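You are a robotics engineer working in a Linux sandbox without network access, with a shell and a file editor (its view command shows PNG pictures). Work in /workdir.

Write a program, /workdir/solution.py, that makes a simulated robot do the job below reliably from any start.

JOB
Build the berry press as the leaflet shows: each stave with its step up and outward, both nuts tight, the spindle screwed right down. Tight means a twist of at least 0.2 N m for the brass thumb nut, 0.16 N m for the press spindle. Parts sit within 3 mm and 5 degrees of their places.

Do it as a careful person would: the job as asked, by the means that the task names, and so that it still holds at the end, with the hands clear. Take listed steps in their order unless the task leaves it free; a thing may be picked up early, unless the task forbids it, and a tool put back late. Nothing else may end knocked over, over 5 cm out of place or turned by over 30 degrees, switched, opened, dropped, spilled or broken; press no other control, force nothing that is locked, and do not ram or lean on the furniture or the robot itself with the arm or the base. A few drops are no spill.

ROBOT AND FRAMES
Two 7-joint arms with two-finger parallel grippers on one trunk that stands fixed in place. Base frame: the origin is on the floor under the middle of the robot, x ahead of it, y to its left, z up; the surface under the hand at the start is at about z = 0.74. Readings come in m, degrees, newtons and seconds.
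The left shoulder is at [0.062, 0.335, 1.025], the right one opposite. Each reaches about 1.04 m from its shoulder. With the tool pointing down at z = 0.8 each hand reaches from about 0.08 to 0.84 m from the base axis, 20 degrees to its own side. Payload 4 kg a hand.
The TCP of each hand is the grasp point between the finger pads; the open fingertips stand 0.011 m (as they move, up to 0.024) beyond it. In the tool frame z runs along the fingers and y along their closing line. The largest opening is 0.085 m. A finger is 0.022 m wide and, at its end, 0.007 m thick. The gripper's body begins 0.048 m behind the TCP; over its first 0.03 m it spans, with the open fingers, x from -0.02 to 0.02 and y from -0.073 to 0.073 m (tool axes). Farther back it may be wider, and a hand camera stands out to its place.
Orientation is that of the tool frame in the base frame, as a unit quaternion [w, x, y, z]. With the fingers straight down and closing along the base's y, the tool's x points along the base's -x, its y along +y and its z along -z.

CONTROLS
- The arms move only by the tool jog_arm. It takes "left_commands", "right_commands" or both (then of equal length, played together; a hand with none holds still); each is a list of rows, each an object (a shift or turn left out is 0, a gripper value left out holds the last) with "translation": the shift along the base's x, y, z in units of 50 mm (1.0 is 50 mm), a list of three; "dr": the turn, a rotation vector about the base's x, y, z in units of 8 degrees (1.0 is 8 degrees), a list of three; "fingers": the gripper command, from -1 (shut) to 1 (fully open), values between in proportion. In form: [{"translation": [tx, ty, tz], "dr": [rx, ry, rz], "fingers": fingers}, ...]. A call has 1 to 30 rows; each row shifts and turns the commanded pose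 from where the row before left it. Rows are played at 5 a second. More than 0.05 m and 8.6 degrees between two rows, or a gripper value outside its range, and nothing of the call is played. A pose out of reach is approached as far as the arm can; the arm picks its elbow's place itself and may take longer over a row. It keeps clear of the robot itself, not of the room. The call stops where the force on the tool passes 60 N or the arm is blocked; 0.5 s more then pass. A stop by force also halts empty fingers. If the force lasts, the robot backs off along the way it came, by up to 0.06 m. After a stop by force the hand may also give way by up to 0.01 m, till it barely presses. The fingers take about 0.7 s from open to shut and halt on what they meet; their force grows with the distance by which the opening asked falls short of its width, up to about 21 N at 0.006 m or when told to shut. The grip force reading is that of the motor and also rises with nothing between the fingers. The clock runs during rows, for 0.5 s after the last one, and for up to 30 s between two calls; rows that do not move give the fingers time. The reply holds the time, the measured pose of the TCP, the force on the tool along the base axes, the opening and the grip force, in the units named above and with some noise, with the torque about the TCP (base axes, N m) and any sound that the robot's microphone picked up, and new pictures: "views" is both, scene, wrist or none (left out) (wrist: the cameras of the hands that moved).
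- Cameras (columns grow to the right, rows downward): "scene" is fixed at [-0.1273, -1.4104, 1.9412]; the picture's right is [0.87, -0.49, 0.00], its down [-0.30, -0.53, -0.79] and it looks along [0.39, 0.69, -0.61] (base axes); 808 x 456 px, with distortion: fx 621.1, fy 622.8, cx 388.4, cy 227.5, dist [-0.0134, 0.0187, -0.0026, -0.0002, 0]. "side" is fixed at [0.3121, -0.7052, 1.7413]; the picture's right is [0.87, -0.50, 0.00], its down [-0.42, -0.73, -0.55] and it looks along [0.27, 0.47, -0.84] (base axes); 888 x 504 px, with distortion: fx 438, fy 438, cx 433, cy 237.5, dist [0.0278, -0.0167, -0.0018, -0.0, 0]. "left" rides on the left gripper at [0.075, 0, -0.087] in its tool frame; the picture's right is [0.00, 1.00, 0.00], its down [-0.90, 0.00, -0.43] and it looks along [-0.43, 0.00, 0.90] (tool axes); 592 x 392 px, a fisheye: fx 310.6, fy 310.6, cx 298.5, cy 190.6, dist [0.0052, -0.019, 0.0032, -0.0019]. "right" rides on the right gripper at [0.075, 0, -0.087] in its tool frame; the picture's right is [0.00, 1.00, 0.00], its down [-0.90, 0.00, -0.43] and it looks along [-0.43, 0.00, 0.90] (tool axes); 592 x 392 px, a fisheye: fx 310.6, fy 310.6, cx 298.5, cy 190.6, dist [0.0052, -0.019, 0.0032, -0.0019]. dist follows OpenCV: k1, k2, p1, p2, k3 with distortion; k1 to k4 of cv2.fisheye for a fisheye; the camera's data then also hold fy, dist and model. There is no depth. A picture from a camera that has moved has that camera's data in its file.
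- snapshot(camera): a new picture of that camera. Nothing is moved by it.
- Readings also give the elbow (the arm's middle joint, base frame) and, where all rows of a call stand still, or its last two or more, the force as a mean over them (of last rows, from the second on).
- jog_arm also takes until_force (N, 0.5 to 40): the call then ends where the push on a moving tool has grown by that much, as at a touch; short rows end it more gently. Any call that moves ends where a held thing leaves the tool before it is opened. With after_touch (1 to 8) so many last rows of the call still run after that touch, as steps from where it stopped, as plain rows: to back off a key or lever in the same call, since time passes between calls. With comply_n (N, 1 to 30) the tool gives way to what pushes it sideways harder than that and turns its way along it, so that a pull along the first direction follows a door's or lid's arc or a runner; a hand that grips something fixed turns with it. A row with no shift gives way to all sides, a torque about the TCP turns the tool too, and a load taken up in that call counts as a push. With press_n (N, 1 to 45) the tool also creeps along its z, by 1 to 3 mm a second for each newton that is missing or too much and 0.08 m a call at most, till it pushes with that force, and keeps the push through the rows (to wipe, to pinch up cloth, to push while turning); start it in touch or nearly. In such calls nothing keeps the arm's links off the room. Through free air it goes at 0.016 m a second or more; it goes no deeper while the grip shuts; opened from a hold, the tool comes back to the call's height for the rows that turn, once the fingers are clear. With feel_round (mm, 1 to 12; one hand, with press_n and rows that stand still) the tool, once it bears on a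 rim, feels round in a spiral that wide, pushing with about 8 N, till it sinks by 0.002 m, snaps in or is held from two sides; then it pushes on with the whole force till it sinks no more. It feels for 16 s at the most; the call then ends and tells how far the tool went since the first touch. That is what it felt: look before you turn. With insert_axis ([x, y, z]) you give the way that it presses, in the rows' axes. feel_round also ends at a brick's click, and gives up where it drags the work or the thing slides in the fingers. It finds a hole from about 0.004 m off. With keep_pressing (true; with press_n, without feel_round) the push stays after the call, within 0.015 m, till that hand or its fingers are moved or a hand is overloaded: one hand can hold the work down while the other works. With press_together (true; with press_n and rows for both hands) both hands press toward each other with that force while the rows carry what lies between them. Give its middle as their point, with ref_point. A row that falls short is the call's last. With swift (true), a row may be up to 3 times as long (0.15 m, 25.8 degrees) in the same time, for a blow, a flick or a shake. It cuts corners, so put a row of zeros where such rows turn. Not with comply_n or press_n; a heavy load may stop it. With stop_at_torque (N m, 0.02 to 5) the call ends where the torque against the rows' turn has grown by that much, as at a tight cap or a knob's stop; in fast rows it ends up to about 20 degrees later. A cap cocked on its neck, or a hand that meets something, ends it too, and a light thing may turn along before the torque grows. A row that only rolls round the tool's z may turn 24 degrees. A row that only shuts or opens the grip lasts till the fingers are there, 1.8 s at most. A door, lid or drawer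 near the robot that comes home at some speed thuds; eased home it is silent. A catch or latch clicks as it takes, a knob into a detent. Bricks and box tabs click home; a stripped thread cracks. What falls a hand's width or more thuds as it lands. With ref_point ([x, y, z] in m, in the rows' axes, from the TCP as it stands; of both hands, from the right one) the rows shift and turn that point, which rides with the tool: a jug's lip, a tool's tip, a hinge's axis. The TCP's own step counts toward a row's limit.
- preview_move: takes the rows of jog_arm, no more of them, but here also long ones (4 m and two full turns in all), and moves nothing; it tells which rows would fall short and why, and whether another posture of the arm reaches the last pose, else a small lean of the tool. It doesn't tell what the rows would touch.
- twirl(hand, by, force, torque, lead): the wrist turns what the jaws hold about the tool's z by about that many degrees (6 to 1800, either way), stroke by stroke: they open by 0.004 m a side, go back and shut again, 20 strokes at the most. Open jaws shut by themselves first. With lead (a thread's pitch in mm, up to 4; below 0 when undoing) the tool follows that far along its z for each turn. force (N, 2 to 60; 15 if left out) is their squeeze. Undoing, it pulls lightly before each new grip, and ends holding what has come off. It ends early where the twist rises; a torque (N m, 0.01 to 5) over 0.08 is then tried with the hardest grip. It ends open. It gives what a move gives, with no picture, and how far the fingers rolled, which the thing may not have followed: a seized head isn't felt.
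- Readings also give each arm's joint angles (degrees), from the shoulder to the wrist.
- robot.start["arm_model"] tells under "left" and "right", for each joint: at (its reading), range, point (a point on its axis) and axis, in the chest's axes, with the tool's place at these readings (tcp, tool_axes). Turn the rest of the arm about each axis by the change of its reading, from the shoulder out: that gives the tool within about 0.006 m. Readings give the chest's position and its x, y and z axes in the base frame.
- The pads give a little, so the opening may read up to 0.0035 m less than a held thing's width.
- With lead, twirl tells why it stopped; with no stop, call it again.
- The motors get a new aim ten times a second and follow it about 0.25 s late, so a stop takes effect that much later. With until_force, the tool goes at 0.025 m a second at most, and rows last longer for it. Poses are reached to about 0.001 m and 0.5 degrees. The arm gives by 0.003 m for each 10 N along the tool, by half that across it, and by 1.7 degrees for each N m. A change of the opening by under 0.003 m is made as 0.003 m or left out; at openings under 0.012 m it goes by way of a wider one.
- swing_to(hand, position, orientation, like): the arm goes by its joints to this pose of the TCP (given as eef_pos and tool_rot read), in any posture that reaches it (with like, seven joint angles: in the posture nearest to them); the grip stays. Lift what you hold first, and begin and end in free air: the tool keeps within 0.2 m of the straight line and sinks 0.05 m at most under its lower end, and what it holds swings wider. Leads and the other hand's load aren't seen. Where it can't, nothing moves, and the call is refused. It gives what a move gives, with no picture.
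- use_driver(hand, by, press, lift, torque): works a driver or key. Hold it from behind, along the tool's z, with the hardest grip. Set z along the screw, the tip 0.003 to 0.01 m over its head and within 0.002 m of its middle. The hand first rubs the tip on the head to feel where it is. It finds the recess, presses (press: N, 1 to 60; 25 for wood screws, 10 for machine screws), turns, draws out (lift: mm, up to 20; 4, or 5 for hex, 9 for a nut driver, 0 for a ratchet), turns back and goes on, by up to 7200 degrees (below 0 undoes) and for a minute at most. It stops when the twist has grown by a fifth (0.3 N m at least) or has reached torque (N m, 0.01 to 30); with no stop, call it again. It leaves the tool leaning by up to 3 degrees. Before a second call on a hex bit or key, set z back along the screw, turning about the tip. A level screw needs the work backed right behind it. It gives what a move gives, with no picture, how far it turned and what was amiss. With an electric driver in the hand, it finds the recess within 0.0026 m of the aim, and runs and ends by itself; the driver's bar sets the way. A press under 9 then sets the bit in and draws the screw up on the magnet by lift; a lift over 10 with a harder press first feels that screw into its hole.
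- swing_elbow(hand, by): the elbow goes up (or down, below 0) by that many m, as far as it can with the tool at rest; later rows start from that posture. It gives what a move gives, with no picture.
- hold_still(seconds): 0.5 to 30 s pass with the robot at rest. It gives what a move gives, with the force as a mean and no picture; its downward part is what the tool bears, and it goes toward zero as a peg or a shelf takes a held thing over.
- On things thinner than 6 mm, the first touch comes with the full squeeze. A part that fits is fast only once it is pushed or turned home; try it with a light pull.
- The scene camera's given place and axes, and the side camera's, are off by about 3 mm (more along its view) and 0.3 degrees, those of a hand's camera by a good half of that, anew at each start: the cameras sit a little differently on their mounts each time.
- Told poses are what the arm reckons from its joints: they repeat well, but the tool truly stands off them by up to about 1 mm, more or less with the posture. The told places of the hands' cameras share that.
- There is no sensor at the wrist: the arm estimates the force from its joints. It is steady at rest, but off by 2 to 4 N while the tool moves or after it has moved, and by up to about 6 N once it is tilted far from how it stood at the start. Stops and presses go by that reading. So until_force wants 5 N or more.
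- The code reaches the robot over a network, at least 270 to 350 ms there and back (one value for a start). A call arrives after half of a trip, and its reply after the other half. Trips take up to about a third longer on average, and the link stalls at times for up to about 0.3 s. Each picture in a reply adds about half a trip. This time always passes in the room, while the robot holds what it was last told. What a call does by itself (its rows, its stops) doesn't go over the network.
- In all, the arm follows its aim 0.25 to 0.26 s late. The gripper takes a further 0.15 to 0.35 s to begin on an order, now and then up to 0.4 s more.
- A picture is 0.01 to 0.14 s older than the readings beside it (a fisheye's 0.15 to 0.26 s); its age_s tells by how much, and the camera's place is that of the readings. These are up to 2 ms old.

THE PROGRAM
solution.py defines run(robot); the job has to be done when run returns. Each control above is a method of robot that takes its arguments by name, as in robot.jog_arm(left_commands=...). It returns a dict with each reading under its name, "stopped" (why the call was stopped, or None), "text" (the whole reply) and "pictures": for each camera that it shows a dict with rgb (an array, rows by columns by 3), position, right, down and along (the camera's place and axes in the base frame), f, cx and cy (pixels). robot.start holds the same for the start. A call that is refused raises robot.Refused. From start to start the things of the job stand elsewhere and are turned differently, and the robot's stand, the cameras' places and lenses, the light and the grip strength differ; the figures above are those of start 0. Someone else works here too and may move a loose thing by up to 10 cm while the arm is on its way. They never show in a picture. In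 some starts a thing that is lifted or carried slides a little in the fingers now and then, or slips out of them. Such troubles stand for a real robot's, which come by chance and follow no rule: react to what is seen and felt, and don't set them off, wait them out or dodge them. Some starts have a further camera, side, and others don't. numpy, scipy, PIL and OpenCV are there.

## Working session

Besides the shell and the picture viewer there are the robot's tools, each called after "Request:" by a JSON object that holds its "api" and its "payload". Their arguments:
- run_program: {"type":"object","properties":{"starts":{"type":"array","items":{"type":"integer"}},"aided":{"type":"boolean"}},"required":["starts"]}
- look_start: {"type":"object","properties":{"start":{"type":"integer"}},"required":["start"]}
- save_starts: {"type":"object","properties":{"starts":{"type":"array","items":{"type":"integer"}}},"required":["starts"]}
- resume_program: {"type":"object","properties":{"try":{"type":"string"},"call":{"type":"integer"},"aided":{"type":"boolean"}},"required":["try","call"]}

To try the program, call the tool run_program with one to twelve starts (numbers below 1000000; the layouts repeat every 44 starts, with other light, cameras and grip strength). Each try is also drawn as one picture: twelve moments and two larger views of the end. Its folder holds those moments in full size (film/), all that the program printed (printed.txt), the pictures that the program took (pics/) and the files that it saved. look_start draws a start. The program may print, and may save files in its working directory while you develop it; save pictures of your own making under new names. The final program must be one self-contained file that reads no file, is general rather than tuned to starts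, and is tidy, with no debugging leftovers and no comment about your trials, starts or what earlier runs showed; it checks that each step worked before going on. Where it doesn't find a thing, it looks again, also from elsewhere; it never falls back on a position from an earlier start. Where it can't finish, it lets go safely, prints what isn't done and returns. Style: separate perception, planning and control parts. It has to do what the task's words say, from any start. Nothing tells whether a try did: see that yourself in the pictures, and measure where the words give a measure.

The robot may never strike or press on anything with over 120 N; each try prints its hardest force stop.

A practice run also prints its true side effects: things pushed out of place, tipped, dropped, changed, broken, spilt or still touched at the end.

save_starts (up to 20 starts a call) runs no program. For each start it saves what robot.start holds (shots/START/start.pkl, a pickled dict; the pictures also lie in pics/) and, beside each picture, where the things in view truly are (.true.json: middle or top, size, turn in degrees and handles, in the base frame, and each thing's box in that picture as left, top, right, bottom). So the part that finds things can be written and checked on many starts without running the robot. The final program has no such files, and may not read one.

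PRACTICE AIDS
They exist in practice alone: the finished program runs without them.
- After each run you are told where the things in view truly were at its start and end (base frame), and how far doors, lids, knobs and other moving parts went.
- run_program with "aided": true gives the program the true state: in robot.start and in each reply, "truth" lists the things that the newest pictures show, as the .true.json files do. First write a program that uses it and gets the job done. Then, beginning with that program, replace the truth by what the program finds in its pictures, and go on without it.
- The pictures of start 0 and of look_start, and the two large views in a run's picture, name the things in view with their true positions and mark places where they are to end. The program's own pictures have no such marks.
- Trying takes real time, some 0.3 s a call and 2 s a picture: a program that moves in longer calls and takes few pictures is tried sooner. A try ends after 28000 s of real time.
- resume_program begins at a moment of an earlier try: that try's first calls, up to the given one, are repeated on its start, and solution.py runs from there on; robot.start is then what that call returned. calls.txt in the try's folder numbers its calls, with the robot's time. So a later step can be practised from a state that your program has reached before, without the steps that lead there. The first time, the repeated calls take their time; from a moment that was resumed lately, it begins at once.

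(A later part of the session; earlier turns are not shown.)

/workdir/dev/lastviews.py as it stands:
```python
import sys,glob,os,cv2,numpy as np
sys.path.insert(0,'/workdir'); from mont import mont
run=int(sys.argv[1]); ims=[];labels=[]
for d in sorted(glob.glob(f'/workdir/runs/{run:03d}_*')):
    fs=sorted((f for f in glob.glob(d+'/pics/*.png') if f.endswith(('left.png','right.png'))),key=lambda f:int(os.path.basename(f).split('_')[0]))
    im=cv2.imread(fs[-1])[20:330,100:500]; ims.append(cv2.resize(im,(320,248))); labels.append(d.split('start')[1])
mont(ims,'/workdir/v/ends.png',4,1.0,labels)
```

View /workdir/v/ends.png

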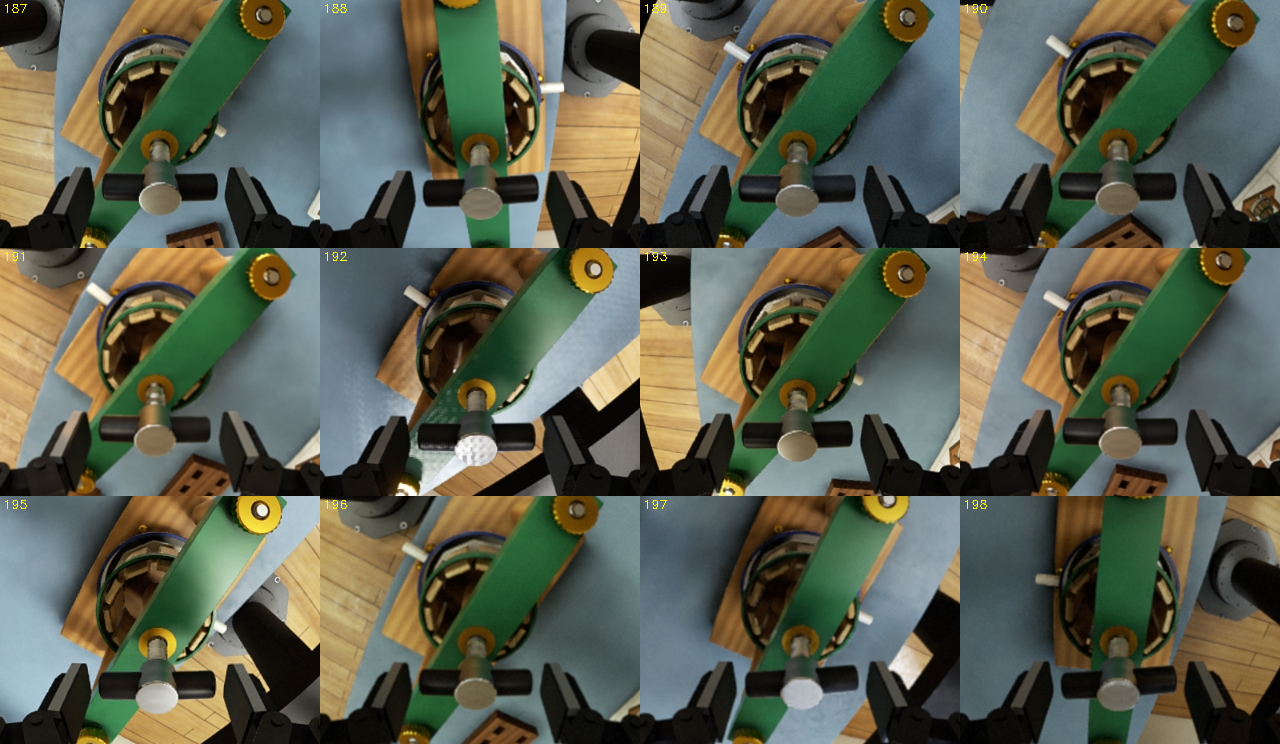

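Request:
{"api": "run_program", "payload": {"starts": [199,200,201,202,203,204,205,206,207,208,209,210]}}

```text
start 199: the program ran to its end; ended at 2317 s after 953 calls; force stops 0; side effects: none; picture: runs/083_start199/film.png
truly, at the start (base frame, m): press base middle [0.538, 0.042, 0.836], turned -92.0 degrees; juice pan middle [0.538, 0.284, 0.755], turned -82.0 degrees; basket stave middle [0.49, -0.188, 0.792], turned -75.0 degrees; basket stave middle [0.501, -0.228, 0.792], turned -75.0 degrees; basket stave middle [0.512, -0.269, 0.792], turned -75.0 degrees; basket stave middle [0.523, -0.309, 0.792], turned -75.0 degrees; basket stave middle [0.534, -0.35, 0.792], turned -75.0 degrees; basket stave middle [0.54, -0.174, 0.792], turned -75.0 degrees; basket stave middle [0.551, -0.215, 0.792], turned -75.0 degrees; basket stave middle [0.562, -0.255, 0.792], turned -75.0 degrees; basket stave middle [0.573, -0.296, 0.792], turned -75.0 degrees; basket stave middle [0.584, -0.336, 0.792], turned -75.0 degrees; green hoop middle [0.45, 0.453, 0.748], turned 134.0 degrees; press stamp middle [0.313, 0.339, 0.788], turned -70.0 degrees; press post middle [0.387, 0.222, 0.802], turned 151.0 degrees; press post middle [0.599, 0.408, 0.802], turned 81.0 degrees
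truly, at the end (base frame, m): press base middle [0.451, 0.02, 0.836], turned -92.0 degrees; juice pan middle [0.435, 0.02, 0.783], turned -92.0 degrees; basket stave middle [0.486, -0.007, 0.819], turned 52.0 degrees; basket stave middle [0.464, -0.023, 0.819], turned 17.0 degrees; basket stave middle [0.495, 0.018, 0.819], turned 89.0 degrees; basket stave middle [0.487, 0.044, 0.819], turned 125.0 degrees; basket stave middle [0.466, 0.061, 0.819], turned 161.0 degrees; basket stave middle [0.417, 0.046, 0.819], turned -129.0 degrees; basket stave middle [0.438, 0.061, 0.819], turned -164.0 degrees; basket stave middle [0.407, 0.021, 0.819], turned -92.0 degrees; basket stave middle [0.415, -0.005, 0.819], turned -56.0 degrees; basket stave middle [0.436, -0.022, 0.819], turned -20.0 degrees; green hoop middle [0.451, 0.018, 0.855], turned 74.0 degrees; press stamp middle [0.451, 0.019, 0.838], turned -104.0 degrees; press post middle [0.448, -0.081, 0.83], turned 153.0 degrees; press post middle [0.455, 0.12, 0.83], turned 51.0 degrees
Trouble: the right hand stopped in row 3 (right hand): the held thing left the tool; the commanded pose is now the measured one.
The press is built.

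start 200: the program ran to its end; ended at 2350 s after 975 calls; force stops 0; side effects: none; picture: runs/083_start200/film.png
truly, at the start (base frame, m): press base middle [0.564, -0.161, 0.836], turned 5.0 degrees; juice pan middle [0.612, 0.088, 0.755], turned -94.0 degrees; basket stave middle [0.637, -0.306, 0.792], turned -84.0 degrees; basket stave middle [0.641, -0.347, 0.792], turned -84.0 degrees; basket stave middle [0.646, -0.389, 0.792], turned -84.0 degrees; basket stave middle [0.65, -0.431, 0.792], turned -84.0 degrees; basket stave middle [0.654, -0.473, 0.792], turned -84.0 degrees; basket stave middle [0.689, -0.301, 0.792], turned -84.0 degrees; basket stave middle [0.693, -0.342, 0.792], turned -84.0 degrees; basket stave middle [0.697, -0.384, 0.792], turned -84.0 degrees; basket stave middle [0.702, -0.426, 0.792], turned -84.0 degrees; basket stave middle [0.706, -0.468, 0.792], turned -84.0 degrees; green hoop middle [0.72, 0.29, 0.748], turned 165.0 degrees; press stamp middle [0.422, 0.032, 0.788], turned 48.0 degrees; press post middle [0.486, 0.271, 0.802], turned 96.0 degrees; press post middle [0.375, 0.24, 0.802], turned 52.0 degrees
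truly, at the end (base frame, m): press base middle [0.479, -0.08, 0.836], turned 55.0 degrees; juice pan middle [0.491, -0.09, 0.783], turned 55.0 degrees; basket stave middle [0.491, -0.038, 0.819], turned 163.0 degrees; basket stave middle [0.464, -0.039, 0.819], turned -161.0 degrees; basket stave middle [0.442, -0.055, 0.819], turned -125.0 degrees; basket stave middle [0.434, -0.081, 0.819], turned -88.0 degrees; basket stave middle [0.443, -0.107, 0.819], turned -52.0 degrees; basket stave middle [0.465, -0.122, 0.819], turned -17.0 degrees; basket stave middle [0.492, -0.122, 0.819], turned 18.0 degrees; basket stave middle [0.514, -0.105, 0.819], turned 55.0 degrees; basket stave middle [0.522, -0.08, 0.819], turned 91.0 degrees; basket stave middle [0.513, -0.054, 0.819], turned 127.0 degrees; green hoop middle [0.479, -0.08, 0.855], turned 99.0 degrees; press stamp middle [0.478, -0.08, 0.838], turned 44.0 degrees; press post middle [0.421, -0.162, 0.83], turned -26.0 degrees; press post middle [0.535, 0.002, 0.83], turned 43.0 degrees
Trouble: the right hand stopped in row 5 (right hand): the held thing left the tool; the commanded pose is now the measured one.
The press is built.

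start 201: the program ran to its end; ended at 2468 s after 1029 calls; force stops 0; side effects: none; picture: runs/083_start201/film.png
truly, at the start (base frame, m): press base middle [0.628, -0.157, 0.836], turned -84.0 degrees; juice pan middle [0.617, 0.068, 0.755], turned -85.0 degrees; basket stave middle [0.669, -0.383, 0.792], turned -104.0 degrees; basket stave middle [0.658, -0.424, 0.792], turned -104.0 degrees; basket stave middle [0.648, -0.464, 0.792], turned -104.0 degrees; basket stave middle [0.638, -0.505, 0.792], turned -104.0 degrees; basket stave middle [0.628, -0.546, 0.792], turned -104.0 degrees; basket stave middle [0.719, -0.395, 0.792], turned -104.0 degrees; basket stave middle [0.709, -0.436, 0.792], turned -104.0 degrees; basket stave middle [0.699, -0.477, 0.792], turned -104.0 degrees; basket stave middle [0.689, -0.518, 0.792], turned -104.0 degrees; basket stave middle [0.678, -0.558, 0.792], turned -104.0 degrees; green hoop middle [0.627, 0.256, 0.748], turned 173.0 degrees; press stamp middle [0.459, 0.098, 0.788], turned 87.0 degrees; press post middle [0.452, 0.197, 0.802], turned -165.0 degrees; press post middle [0.469, -0.13, 0.802], turned -162.0 degrees
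truly, at the end (base frame, m): press base middle [0.49, -0.021, 0.836], turned -99.0 degrees; juice pan middle [0.473, -0.019, 0.783], turned -99.0 degrees; basket stave middle [0.51, 0.017, 0.819], turned 152.0 degrees; basket stave middle [0.532, -0.029, 0.819], turned 81.0 degrees; basket stave middle [0.496, -0.065, 0.819], turned 9.0 degrees; basket stave middle [0.52, -0.053, 0.819], turned 45.0 degrees; basket stave middle [0.528, -0.002, 0.819], turned 117.0 degrees; basket stave middle [0.469, -0.061, 0.819], turned -27.0 degrees; basket stave middle [0.446, -0.015, 0.819], turned -100.0 degrees; basket stave middle [0.483, 0.021, 0.819], turned -171.0 degrees; basket stave middle [0.458, 0.009, 0.819], turned -136.0 degrees; basket stave middle [0.45, -0.041, 0.819], turned -63.0 degrees; green hoop middle [0.489, -0.022, 0.855], turned 133.0 degrees; press stamp middle [0.49, -0.022, 0.838], turned 116.0 degrees; press post middle [0.475, -0.12, 0.83], turned 144.0 degrees; press post middle [0.505, 0.078, 0.83], turned -174.0 degrees
Trouble: the left hand stopped in row 8 (left hand): the held thing left the tool; the commanded pose is now the measured one.
The press is built.

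start 202: the program ran to its end; ended at 2197 s after 877 calls; force stops 0; side effects: none; picture: runs/083_start202/film.png
truly, at the start (base frame, m): press base middle [0.66, -0.013, 0.836], turned -100.0 degrees; juice pan middle [0.635, 0.255, 0.755], turned -87.0 degrees; basket stave middle [0.638, -0.257, 0.792], turned -89.0 degrees; basket stave middle [0.639, -0.299, 0.792], turned -89.0 degrees; basket stave middle [0.64, -0.341, 0.792], turned -89.0 degrees; basket stave middle [0.641, -0.383, 0.792], turned -89.0 degrees; basket stave middle [0.642, -0.425, 0.792], turned -89.0 degrees; basket stave middle [0.69, -0.255, 0.792], turned -89.0 degrees; basket stave middle [0.691, -0.297, 0.792], turned -89.0 degrees; basket stave middle [0.692, -0.339, 0.792], turned -89.0 degrees; basket stave middle [0.693, -0.381, 0.792], turned -89.0 degrees; basket stave middle [0.694, -0.423, 0.792], turned -89.0 degrees; green hoop middle [0.841, 0.355, 0.748], turned -153.0 degrees; press stamp middle [0.473, 0.233, 0.788], turned 3.0 degrees; press post middle [0.467, 0.47, 0.802], turned 139.0 degrees; press post middle [0.545, 0.372, 0.802], turned -78.0 degrees
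truly, at the end (base frame, m): press base middle [0.479, 0.0, 0.836], turned -86.0 degrees; juice pan middle [0.463, -0.001, 0.783], turned -87.0 degrees; basket stave middle [0.523, 0.002, 0.819], turned 93.0 degrees; basket stave middle [0.495, -0.041, 0.819], turned 21.0 degrees; basket stave middle [0.516, -0.024, 0.819], turned 57.0 degrees; basket stave middle [0.514, 0.028, 0.819], turned 129.0 degrees; basket stave middle [0.491, 0.042, 0.819], turned 165.0 degrees; basket stave middle [0.435, -0.003, 0.819], turned -87.0 degrees; basket stave middle [0.464, 0.041, 0.819], turned -159.0 degrees; basket stave middle [0.442, 0.024, 0.819], turned -123.0 degrees; basket stave middle [0.445, -0.028, 0.819], turned -52.0 degrees; basket stave middle [0.468, -0.043, 0.819], turned -15.0 degrees; green hoop middle [0.48, 0.0, 0.855], turned -147.0 degrees; press stamp middle [0.478, 0.0, 0.838], turned -25.0 degrees; press post middle [0.487, -0.1, 0.83], turned 28.0 degrees; press post middle [0.472, 0.099, 0.83], turned -94.0 degrees
The press is built.

start 203: the program ran to its end; ended at 2420 s after 1051 calls; force stops 0; side effects: none; picture: runs/083_start203/film.png
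truly, at the start (base frame, m): press base middle [0.7, -0.124, 0.836], turned 93.0 degrees; juice pan middle [0.675, 0.122, 0.755], turned -93.0 degrees; basket stave middle [0.719, -0.328, 0.792], turned -117.0 degrees; basket stave middle [0.699, -0.366, 0.792], turned -117.0 degrees; basket stave middle [0.68, -0.403, 0.792], turned -117.0 degrees; basket stave middle [0.661, -0.44, 0.792], turned -117.0 degrees; basket stave middle [0.641, -0.478, 0.792], turned -117.0 degrees; basket stave middle [0.765, -0.352, 0.792], turned -117.0 degrees; basket stave middle [0.745, -0.39, 0.792], turned -117.0 degrees; basket stave middle [0.726, -0.427, 0.792], turned -117.0 degrees; basket stave middle [0.707, -0.464, 0.792], turned -117.0 degrees; basket stave middle [0.687, -0.502, 0.792], turned -117.0 degrees; green hoop middle [0.803, 0.332, 0.748], turned -55.0 degrees; press stamp middle [0.474, 0.233, 0.788], turned -94.0 degrees; press post middle [0.466, 0.052, 0.802], turned -30.0 degrees; press post middle [0.536, 0.379, 0.802], turned -168.0 degrees
truly, at the end (base frame, m): press base middle [0.479, 0.002, 0.836], turned 92.0 degrees; juice pan middle [0.496, 0.003, 0.783], turned 92.0 degrees; basket stave middle [0.495, -0.039, 0.819], turned 20.0 degrees; basket stave middle [0.445, -0.025, 0.819], turned -51.0 degrees; basket stave middle [0.436, 0.0, 0.819], turned -87.0 degrees; basket stave middle [0.443, 0.026, 0.819], turned -123.0 degrees; basket stave middle [0.464, 0.043, 0.819], turned -160.0 degrees; basket stave middle [0.491, 0.044, 0.819], turned 165.0 degrees; basket stave middle [0.514, 0.03, 0.819], turned 129.0 degrees; basket stave middle [0.523, 0.004, 0.819], turned 92.0 degrees; basket stave middle [0.517, -0.022, 0.819],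 turned 57.0 degrees; basket stave middle [0.468, -0.04, 0.819], turned -16.0 degrees; green hoop middle [0.48, 0.002, 0.855], turned -170.0 degrees; press stamp middle [0.479, 0.002, 0.838], turned -98.0 degrees; press post middle [0.483, -0.099, 0.83], turned -58.0 degrees; press post middle [0.475, 0.101, 0.83], turned 175.0 degrees
The press is built.

start 204: the program ran to its end; ended at 2520 s after 1022 calls; force stops 0; side effects: none; picture: runs/083_start204/film.png
truly, at the start (base frame, m): press base middle [0.56, 0.053, 0.836], turned -79.0 degrees; juice pan middle [0.555, 0.304, 0.755], turned 95.0 degrees; basket stave middle [0.591, -0.173, 0.792], turned -87.0 degrees; basket stave middle [0.594, -0.215, 0.792], turned -87.0 degrees; basket stave middle [0.596, -0.257, 0.792], turned -87.0 degrees; basket stave middle [0.599, -0.299, 0.792], turned -87.0 degrees; basket stave middle [0.601, -0.341, 0.792], turned -87.0 degrees; basket stave middle [0.643, -0.17, 0.792], turned -87.0 degrees; basket stave middle [0.646, -0.212, 0.792], turned -87.0 degrees; basket stave middle [0.648, -0.254, 0.792], turned -87.0 degrees; basket stave middle [0.651, -0.296, 0.792], turned -87.0 degrees; basket stave middle [0.653, -0.338, 0.792], turned -87.0 degrees; green hoop middle [0.518, 0.462, 0.748], turned -74.0 degrees; press stamp middle [0.364, 0.337, 0.788], turned -91.0 degrees; press post middle [0.619, 0.506, 0.802], turned 90.0 degrees; press post middle [0.429, 0.255, 0.802], turned -61.0 degrees
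truly, at the end (base frame, m): press base middle [0.461, 0.0, 0.836], turned -85.0 degrees; juice pan middle [0.445, -0.001, 0.783], turned -85.0 degrees; basket stave middle [0.47, 0.043, 0.819], turned 168.0 degrees; basket stave middle [0.494, 0.03, 0.819], turned 131.0 degrees; basket stave middle [0.499, -0.022, 0.819], turned 59.0 degrees; basket stave middle [0.478, -0.04, 0.819], turned 23.0 degrees; basket stave middle [0.505, 0.005, 0.819], turned 95.0 degrees; basket stave middle [0.451, -0.043, 0.819], turned -13.0 degrees; basket stave middle [0.428, -0.029, 0.819], turned -50.0 degrees; basket stave middle [0.423, 0.023, 0.819], turned -121.0 degrees; basket stave middle [0.443, 0.041, 0.819], turned -156.0 degrees; basket stave middle [0.417, -0.004, 0.819], turned -85.0 degrees; green hoop middle [0.461, 0.001, 0.855], turned -122.0 degrees; press stamp middle [0.461, 0.0, 0.838], turned -150.0 degrees; press post middle [0.452, 0.1, 0.83], turned 42.0 degrees; press post middle [0.471, -0.099, 0.83], turned -147.0 degrees
Trouble: the hands with the base stopped in row 19 (left hand): the held thing left the tool; the commanded pose is now the measured one.
Trouble: the stamp has slipped out of the fingers.
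Trouble: the stamp has not been found.
The press is built.

start 205: the program ran to its end; ended at 2074 s after 835 calls; force stops 0; side effects: none; picture: runs/083_start205/film.png
truly, at the start (base frame, m): press base middle [0.645, -0.038, 0.836], turned -104.0 degrees; juice pan middle [0.582, 0.222, 0.755], turned 116.0 degrees; basket stave middle [0.643, -0.291, 0.792], turned -91.0 degrees; basket stave middle [0.642, -0.333, 0.792], turned -91.0 degrees; basket stave middle [0.641, -0.375, 0.792], turned -91.0 degrees; basket stave middle [0.641, -0.417, 0.792], turned -91.0 degrees; basket stave middle [0.64, -0.459, 0.792], turned -91.0 degrees; basket stave middle [0.695, -0.292, 0.792], turned -91.0 degrees; basket stave middle [0.694, -0.334, 0.792], turned -91.0 degrees; basket stave middle [0.693, -0.376, 0.792], turned -91.0 degrees; basket stave middle [0.693, -0.418, 0.792], turned -91.0 degrees; basket stave middle [0.692, -0.46, 0.792], turned -91.0 degrees; green hoop middle [0.636, 0.388, 0.748], turned 178.0 degrees; press stamp middle [0.408, 0.105, 0.788], turned -152.0 degrees; press post middle [0.495, 0.358, 0.802], turned -106.0 degrees; press post middle [0.478, 0.453, 0.802], turned 142.0 degrees
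truly, at the end (base frame, m): press base middle [0.49, -0.06, 0.836], turned -134.0 degrees; juice pan middle [0.478, -0.049, 0.783], turned -133.0 degrees; basket stave middle [0.521, -0.09, 0.819], turned 47.0 degrees; basket stave middle [0.471, -0.1, 0.819], turned -25.0 degrees; basket stave middle [0.498, -0.103, 0.819], turned 11.0 degrees; basket stave middle [0.533, -0.065, 0.819], turned 83.0 degrees; basket stave middle [0.528, -0.038, 0.819], turned 119.0 degrees; basket stave middle [0.458, -0.029, 0.819], turned -133.0 degrees; basket stave middle [0.508, -0.02, 0.819], turned 155.0 degrees; basket stave middle [0.482, -0.017, 0.819], turned -169.0 degrees; basket stave middle [0.446, -0.054, 0.819], turned -97.0 degrees; basket stave middle [0.451, -0.082, 0.819], turned -61.0 degrees; green hoop middle [0.489, -0.061, 0.855], turned 136.0 degrees; press stamp middle [0.489, -0.06, 0.838], turned -163.0 degrees; press post middle [0.421, -0.133, 0.83], turned -153.0 degrees; press post middle [0.558, 0.012, 0.83], turned 41.0 degrees
The press is built.

start 206: the program ran to its end; ended at 2484 s after 1021 calls; force stops 0; side effects: none; picture: runs/083_start206/film.png
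truly, at the start (base frame, m): press base middle [0.682, -0.121, 0.836], turned -110.0 degrees; juice pan middle [0.663, 0.122, 0.755], turned -87.0 degrees; basket stave middle [0.695, -0.34, 0.792], turned -93.0 degrees; basket stave middle [0.693, -0.382, 0.792], turned -93.0 degrees; basket stave middle [0.691, -0.424, 0.792], turned -93.0 degrees; basket stave middle [0.689, -0.466, 0.792], turned -93.0 degrees; basket stave middle [0.687, -0.507, 0.792], turned -93.0 degrees; basket stave middle [0.747, -0.342, 0.792], turned -93.0 degrees; basket stave middle [0.745, -0.384, 0.792], turned -93.0 degrees; basket stave middle [0.743, -0.426, 0.792], turned -93.0 degrees; basket stave middle [0.741, -0.468, 0.792], turned -93.0 degrees; basket stave middle [0.739, -0.51, 0.792], turned -93.0 degrees; green hoop middle [0.465, 0.374, 0.748], turned 170.0 degrees; press stamp middle [0.666, 0.279, 0.788], turned 71.0 degrees; press post middle [0.515, 0.194, 0.802], turned -102.0 degrees; press post middle [0.481, 0.264, 0.802], turned 12.0 degrees
truly, at the end (base frame, m): press base middle [0.53, -0.06, 0.836], turned -125.0 degrees; juice pan middle [0.516, -0.051, 0.783], turned -125.0 degrees; basket stave middle [0.544, -0.102, 0.819], turned 19.0 degrees; basket stave middle [0.517, -0.103, 0.819], turned -17.0 degrees; basket stave middle [0.566, -0.085, 0.819], turned 55.0 degrees; basket stave middle [0.574, -0.06, 0.819], turned 91.0 degrees; basket stave middle [0.565, -0.034, 0.819], turned 127.0 degrees; basket stave middle [0.516, -0.019, 0.819], turned -161.0 degrees; basket stave middle [0.543, -0.018, 0.819], turned 163.0 degrees; basket stave middle [0.494, -0.035, 0.819], turned -125.0 degrees; basket stave middle [0.486, -0.061, 0.819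], turned -89.0 degrees; basket stave middle [0.495, -0.087, 0.819], turned -54.0 degrees; green hoop middle [0.529, -0.06, 0.855], turned 137.0 degrees; press stamp middle [0.53, -0.06, 0.838], turned 32.0 degrees; press post middle [0.587, 0.022, 0.83], turned -133.0 degrees; press post middle [0.473, -0.142, 0.83], turned -87.0 degrees
Trouble: the beam is not seen where it was.
The press is built.

start 207: the program ran to its end; ended at 3056 s after 1275 calls; force stops 0; side effects: none; picture: runs/083_start207/film.png
truly, at the start (base frame, m): press base middle [0.566, 0.011, 0.836], turned -89.0 degrees; juice pan middle [0.405, 0.399, 0.755], turned -148.0 degrees; basket stave middle [0.552, -0.196, 0.792], turned -83.0 degrees; basket stave middle [0.557, -0.238, 0.792], turned -83.0 degrees; basket stave middle [0.562, -0.28, 0.792], turned -83.0 degrees; basket stave middle [0.567, -0.321, 0.792], turned -83.0 degrees; basket stave middle [0.572, -0.363, 0.792], turned -83.0 degrees; basket stave middle [0.604, -0.19, 0.792], turned -83.0 degrees; basket stave middle [0.609, -0.232, 0.792], turned -83.0 degrees; basket stave middle [0.614, -0.274, 0.792], turned -83.0 degrees; basket stave middle [0.619, -0.315, 0.792], turned -83.0 degrees; basket stave middle [0.623, -0.357, 0.792], turned -83.0 degrees; green hoop middle [0.667, 0.373, 0.748], turned 85.0 degrees; press stamp middle [0.363, 0.011, 0.788], turned 100.0 degrees; press post middle [0.558, 0.227, 0.802], turned -153.0 degrees; press post middle [0.396, 0.139, 0.802], turned -92.0 degrees
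truly, at the end (base frame, m): press base middle [0.471, 0.0, 0.836], turned -90.0 degrees; juice pan middle [0.455, 0.0, 0.783], turned -90.0 degrees; basket stave middle [0.506, 0.026, 0.819], turned 126.0 degrees; basket stave middle [0.507, -0.025, 0.819], turned 54.0 degrees; basket stave middle [0.485, -0.042, 0.819], turned 18.0 degrees; basket stave middle [0.515, 0.001, 0.819], turned 90.0 degrees; basket stave middle [0.485, 0.042, 0.819], turned 163.0 degrees; basket stave middle [0.436, -0.026, 0.819], turned -53.0 degrees; basket stave middle [0.436, 0.026, 0.819], turned -126.0 degrees; basket stave middle [0.458, 0.042, 0.819], turned -162.0 degrees; basket stave middle [0.427, 0.0, 0.819], turned -89.0 degrees; basket stave middle [0.458, -0.042, 0.819], turned -17.0 degrees; green hoop middle [0.472, 0.001, 0.855], turned 58.0 degrees; press stamp middle [0.471, 0.0, 0.838], turned 134.0 degrees; press post middle [0.47, 0.1, 0.83], turned -143.0 degrees; press post middle [0.471, -0.1, 0.83], turned 41.0 degrees
Trouble: the left hand falls short of its aim.
Trouble: the pan has not been found.
Trouble: the pan has not been found.
Trouble: there is no free way for the load.
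The press is built.

start 208: the program ran to its end; ended at 2557 s after 1063 calls; force stops 0; side effects: none; picture: runs/083_start208/film.png
truly, at the start (base frame, m): press base middle [0.638, -0.006, 0.836], turned -77.0 degrees; juice pan middle [0.715, 0.344, 0.755], turned 180.0 degrees; basket stave middle [0.597, -0.215, 0.792], turned -82.0 degrees; basket stave middle [0.603, -0.257, 0.792], turned -82.0 degrees; basket stave middle [0.609, -0.298, 0.792], turned -82.0 degrees; basket stave middle [0.615, -0.34, 0.792], turned -82.0 degrees; basket stave middle [0.621, -0.381, 0.792], turned -82.0 degrees; basket stave middle [0.649, -0.208, 0.792], turned -82.0 degrees; basket stave middle [0.655, -0.249, 0.792], turned -82.0 degrees; basket stave middle [0.661, -0.291, 0.792], turned -82.0 degrees; basket stave middle [0.667, -0.333, 0.792], turned -82.0 degrees; basket stave middle [0.673, -0.374, 0.792], turned -82.0 degrees; green hoop middle [0.439, 0.432, 0.748], turned -36.0 degrees; press stamp middle [0.436, 0.182, 0.788], turned -12.0 degrees; press post middle [0.529, 0.194, 0.802], turned 58.0 degrees; press post middle [0.431, 0.268, 0.802], turned -165.0 degrees
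truly, at the end (base frame, m): press base middle [0.46, -0.02, 0.836], turned -92.0 degrees; juice pan middle [0.444, -0.019, 0.783], turned -92.0 degrees; basket stave middle [0.494, -0.047, 0.819], turned 51.0 degrees; basket stave middle [0.472, -0.062, 0.819], turned 16.0 degrees; basket stave middle [0.504, -0.021, 0.819], turned 88.0 degrees; basket stave middle [0.496, 0.005, 0.819], turned 124.0 degrees; basket stave middle [0.476, 0.021, 0.819], turned 160.0 degrees; basket stave middle [0.426, 0.008, 0.819], turned -129.0 degrees; basket stave middle [0.448, 0.022, 0.819], turned -164.0 degrees; basket stave middle [0.416, -0.018, 0.819], turned -91.0 degrees; basket stave middle [0.424, -0.044, 0.819], turned -56.0 degrees; basket stave middle [0.445, -0.061, 0.819], turned -20.0 degrees; green hoop middle [0.46, -0.02, 0.855], turned -93.0 degrees; press stamp middle [0.46, -0.019, 0.838], turned -14.0 degrees; press post middle [0.463, 0.08, 0.83], turned 58.0 degrees; press post middle [0.457, -0.12, 0.83], turned 97.0 degrees
Trouble: the pan is not seen where it was.
The press is built.

start 209: the program ran to its end; ended at 2707 s after 1113 calls; force stops 0; side effects: none; picture: runs/083_start209/film.png
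truly, at the start (base frame, m): press base middle [0.672, -0.053, 0.836], turned 81.0 degrees; juice pan middle [0.715, 0.21, 0.755], turned -91.0 degrees; basket stave middle [0.714, -0.293, 0.792], turned -99.0 degrees; basket stave middle [0.707, -0.335, 0.792], turned -99.0 degrees; basket stave middle [0.7, -0.376, 0.792], turned -99.0 degrees; basket stave middle [0.693, -0.417, 0.792], turned -99.0 degrees; basket stave middle [0.686, -0.459, 0.792], turned -99.0 degrees; basket stave middle [0.765, -0.302, 0.792], turned -99.0 degrees; basket stave middle [0.758, -0.343, 0.792], turned -99.0 degrees; basket stave middle [0.751, -0.385, 0.792], turned -99.0 degrees; basket stave middle [0.744, -0.426, 0.792], turned -99.0 degrees; basket stave middle [0.737, -0.467, 0.792], turned -99.0 degrees; green hoop middle [0.733, 0.386, 0.748], turned 127.0 degrees; press stamp middle [0.528, 0.164, 0.788], turned 113.0 degrees; press post middle [0.575, 0.265, 0.802], turned 113.0 degrees; press post middle [0.435, 0.162, 0.802], turned 73.0 degrees
truly, at the end (base frame, m): press base middle [0.502, -0.019, 0.836], turned 81.0 degrees; juice pan middle [0.518, -0.022, 0.783], turned 80.0 degrees; basket stave middle [0.482, -0.058, 0.819], turned -28.0 degrees; basket stave middle [0.463, -0.039, 0.819], turned -64.0 degrees; basket stave middle [0.458, -0.013, 0.819], turned -100.0 degrees; basket stave middle [0.496, 0.024, 0.819], turned -172.0 degrees; basket stave middle [0.471, 0.012, 0.819], turned -136.0 degrees; basket stave middle [0.523, 0.019, 0.819], turned 152.0 degrees; basket stave middle [0.542, -0.001, 0.819], turned 116.0 degrees; basket stave middle [0.545, -0.027, 0.819], turned 80.0 degrees; basket stave middle [0.509, -0.063, 0.819],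 turned 8.0 degrees; basket stave middle [0.533, -0.051, 0.819], turned 44.0 degrees; green hoop middle [0.501, -0.02, 0.855], turned 55.0 degrees; press stamp middle [0.502, -0.019, 0.838], turned 82.0 degrees; press post middle [0.485, -0.118, 0.83], turned 73.0 degrees; press post middle [0.519, 0.079, 0.83], turned 63.0 degrees
Trouble: the left hand stopped in row 3 (left hand): the held thing left the tool; the commanded pose is now the measured one.
Trouble: the stamp is not seen where it was.
Trouble: the left hand stopped in row 30 (left hand): the held thing left the tool; the commanded pose is now the measured one.
Trouble: the right hand stopped in row 12 (right hand): the held thing left the tool; the commanded pose is now the measured one.
The press is built.

start 210: the program ran to its end; ended at 2171 s after 895 calls; force stops 0; side effects: none; picture: runs/083_start210/film.png
truly, at the start (base frame, m): press base middle [0.547, 0.003, 0.836], turned -84.0 degrees; juice pan middle [0.501, 0.292, 0.755], turned 174.0 degrees; basket stave middle [0.602, -0.217, 0.792], turned -105.0 degrees; basket stave middle [0.591, -0.258, 0.792], turned -105.0 degrees; basket stave middle [0.58, -0.298, 0.792], turned -105.0 degrees; basket stave middle [0.569, -0.339, 0.792], turned -105.0 degrees; basket stave middle [0.559, -0.379, 0.792], turned -105.0 degrees; basket stave middle [0.652, -0.231, 0.792], turned -105.0 degrees; basket stave middle [0.641, -0.271, 0.792], turned -105.0 degrees; basket stave middle [0.631, -0.312, 0.792], turned -105.0 degrees; basket stave middle [0.62, -0.352, 0.792], turned -105.0 degrees; basket stave middle [0.609, -0.393, 0.792], turned -105.0 degrees; green hoop middle [0.72, 0.378, 0.748], turned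 -44.0 degrees; press stamp middle [0.348, 0.273, 0.788], turned 110.0 degrees; press post middle [0.614, 0.515, 0.802], turned 103.0 degrees; press post middle [0.623, 0.201, 0.802], turned 70.0 degrees
truly, at the end (base frame, m): press base middle [0.461, 0.0, 0.836], turned -84.0 degrees; juice pan middle [0.444, -0.002, 0.783], turned -84.0 degrees; basket stave middle [0.442, 0.04, 0.819], turned -156.0 degrees; basket stave middle [0.492, 0.03, 0.819], turned 132.0 degrees; basket stave middle [0.503, 0.005, 0.819], turned 96.0 degrees; basket stave middle [0.498, -0.021, 0.819], turned 60.0 degrees; basket stave middle [0.478, -0.04, 0.819], turned 24.0 degrees; basket stave middle [0.451, -0.043, 0.819], turned -12.0 degrees; basket stave middle [0.427, -0.029, 0.819], turned -48.0 degrees; basket stave middle [0.416, -0.004, 0.819], turned -84.0 degrees; basket stave middle [0.421, 0.023, 0.819], turned -120.0 degrees; basket stave middle [0.469, 0.043, 0.819], turned 168.0 degrees; green hoop middle [0.46, 0.001, 0.855], turned -97.0 degrees; press stamp middle [0.461, 0.0, 0.838], turned 57.0 degrees; press post middle [0.449, 0.1, 0.83], turned 44.0 degrees; press post middle [0.471, -0.099, 0.83], turned 39.0 degrees
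The press is built.
```

```bash
cd /workdir && python3 dev/lastviews.py 83; md5sum solution.py; for d in runs/08[0-3]_start*; do n=$(grep -c -E "left the tool|slipped" $d/printed.txt); [ $n -gt 0 ] && echo "$d $n"; done; echo; cat runs/08[0-3]_start*/printed.txt | grep -v "^Trouble" | sort | uniq -c; echo; cat runs/08[0-3]_start*/printed.txt | grep "^Trouble" | sed 's/row [0-9]*/row N/' | sort | uniq -c | sort -rn
```

```text
7d23a5f761a876de7f84cd31d28a3582  solution.py
runs/080_start167 3
runs/080_start169 3
runs/080_start172 1
runs/080_start174 2
runs/081_start177 1
runs/081_start181 1
runs/082_start188 1
runs/082_start192 1
runs/082_start193 1
runs/082_start195 2
runs/082_start196 1
runs/083_start199 1
runs/083_start200 1
runs/083_start201 1
runs/083_start204 2
runs/083_start209 3

     48 The press is built.

     12 Trouble: the left hand stopped in row N (left hand): the held thing left the tool; the commanded pose is now the measured one.
      7 Trouble: the right hand stopped in row N (right hand): the held thing left the tool; the commanded pose is now the measured one.
      4 Trouble: the pan is not seen where it was.
      3 Trouble: the stamp is not seen where it was.
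      3 Trouble: the beam is not seen where it was.
      2 Trouble: the pan has not been found.
      2 Trouble: the pan does not go all the way down.
      2 Trouble: the hands with the base stopped in row N (left hand): the held thing left the tool; the commanded pose is now the measured one.
      1 Trouble: there is no free way for the load.
      1 Trouble: the stamp has slipped out of the fingers.
      1 Trouble: the stamp has not been found.
      1 Trouble: the spindle is not seen in the fingers.
      1 Trouble: the right hand falls short of its aim.
      1 Trouble: the pan is not seen in the fingers.
      1 Trouble: the nut 1 does not go into its place.
      1 Trouble: the left hand falls short of its aim.
      1 Trouble: the hoop has slipped out of the fingers.
      1 Trouble: the hands with the base stopped in row N (right hand): the held thing left the tool; the commanded pose is now the measured one.
      1 Trouble: the fingers met something on the way to the spindle.
      1 Trouble: the fingers did not get hold of the stamp.
      1 Trouble: the fingers did not get hold of the spindle.
      1 Trouble: the fingers did not get hold of the nut 2.
      1 Trouble: the beam has slipped out of the fingers.
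      1 Trouble: not seen: spindle.
```

View /workdir/v/ends.png

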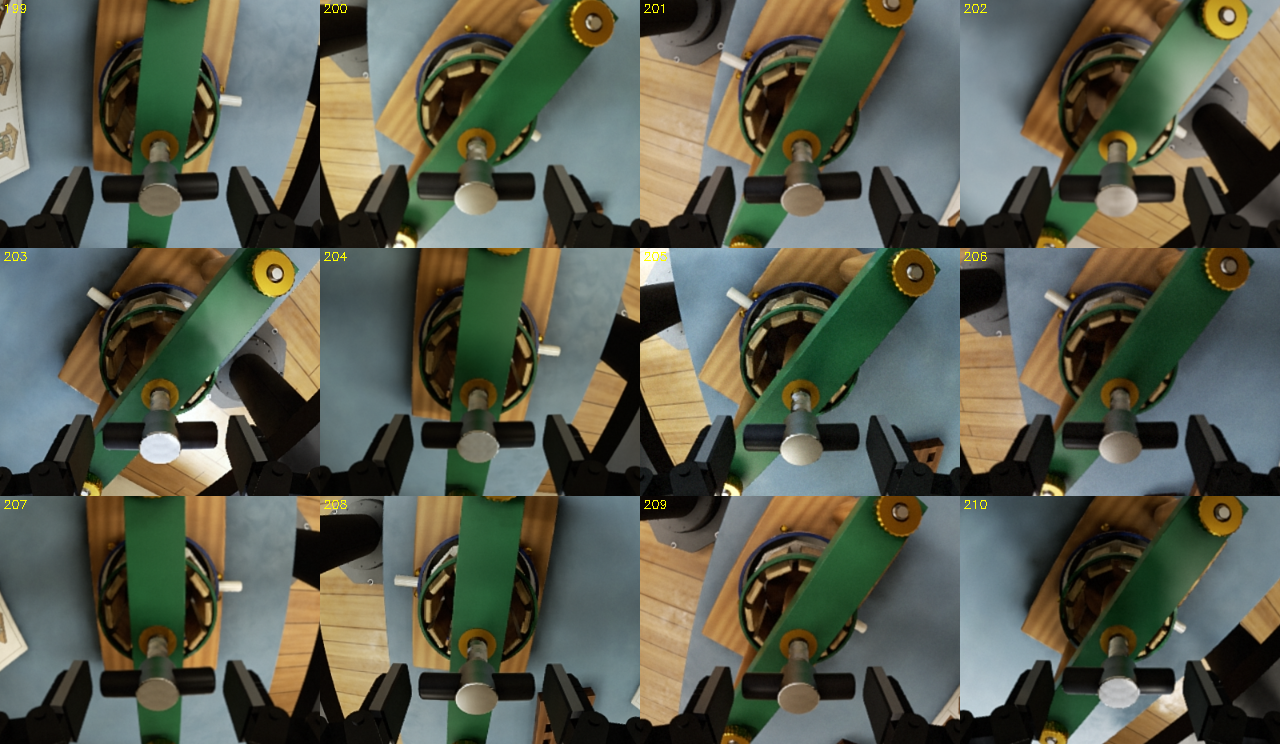

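```bash
cd /workdir && python3 -m py_compile solution.py && wc -l solution.py && grep -n -i -E "open\(|imwrite|imread|pickle|\.save|truth|debug|TODO|trial|earlier run|start [0-9]+|np\.load" solution.py; grep -n -E "^import|^from|^# [-=]+|^# [A-Z]{4,}" solution.py | head -40; sed -n 1,25p solution.py; grep -n "print(" solution.py
```

```text
2800 solution.py
7:import contextlib
8:import copy
9:import functools
10:import itertools
11:import math
13:import cv2
14:import numpy as np
15:from scipy.optimize import least_squares
16:from scipy.spatial import cKDTree
17:from scipy.spatial.transform import Rotation
19:# =====================================================================================
21:# =====================================================================================
413:# =====================================================================================
415:# =====================================================================================
1295:# =====================================================================================
1297:# =====================================================================================
1840:# =====================================================================================
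1842:# =====================================================================================
2395:# =====================================================================================
2397:# =====================================================================================
"""Builds the berry press shown on the leaflet.

The file has five parts: geometry (frames, solids, the parts' shapes), perception,
planning, control, and the job's steps. Lengths are in m, angles in degrees, and
poses are 4 x 4 matrices in the base frame.
"""
import contextlib
import copy
import functools
import itertools
import math

import cv2
import numpy as np
from scipy.optimize import least_squares
from scipy.spatial import cKDTree
from scipy.spatial.transform import Rotation

# =====================================================================================
# Geometry
# =====================================================================================

UP = np.array([0.0, 0.0, 1.0])


2446:                print(f"Trouble: {trouble}.")
2795:        print("The press is built.")
2797:        print(f"Giving up, as {trouble}. Not done: {', '.join(title for title, _ in steps_left)}.")
```

View /workdir/runs/083_start207/film.png

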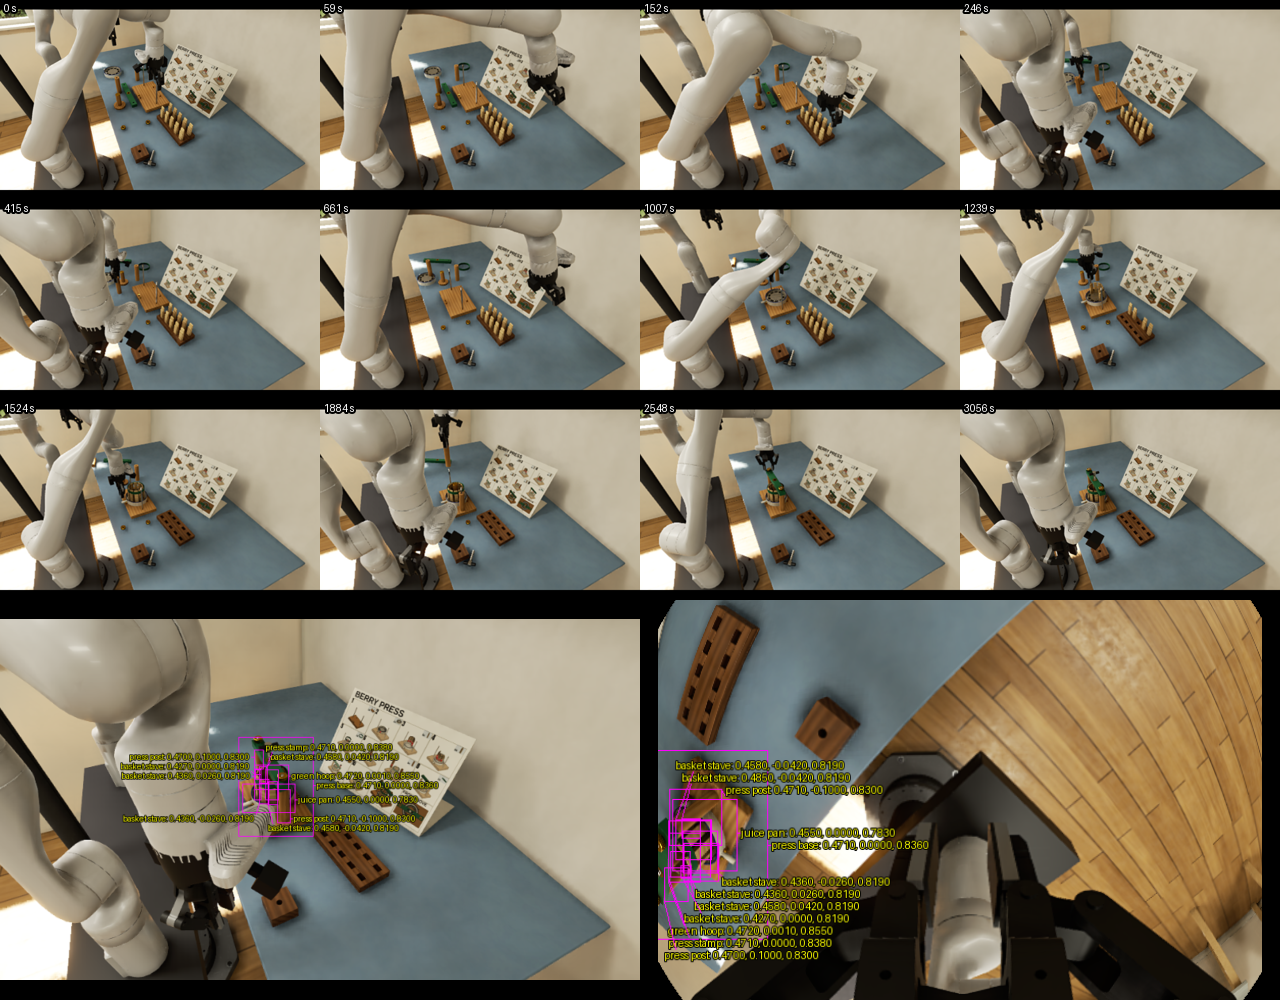

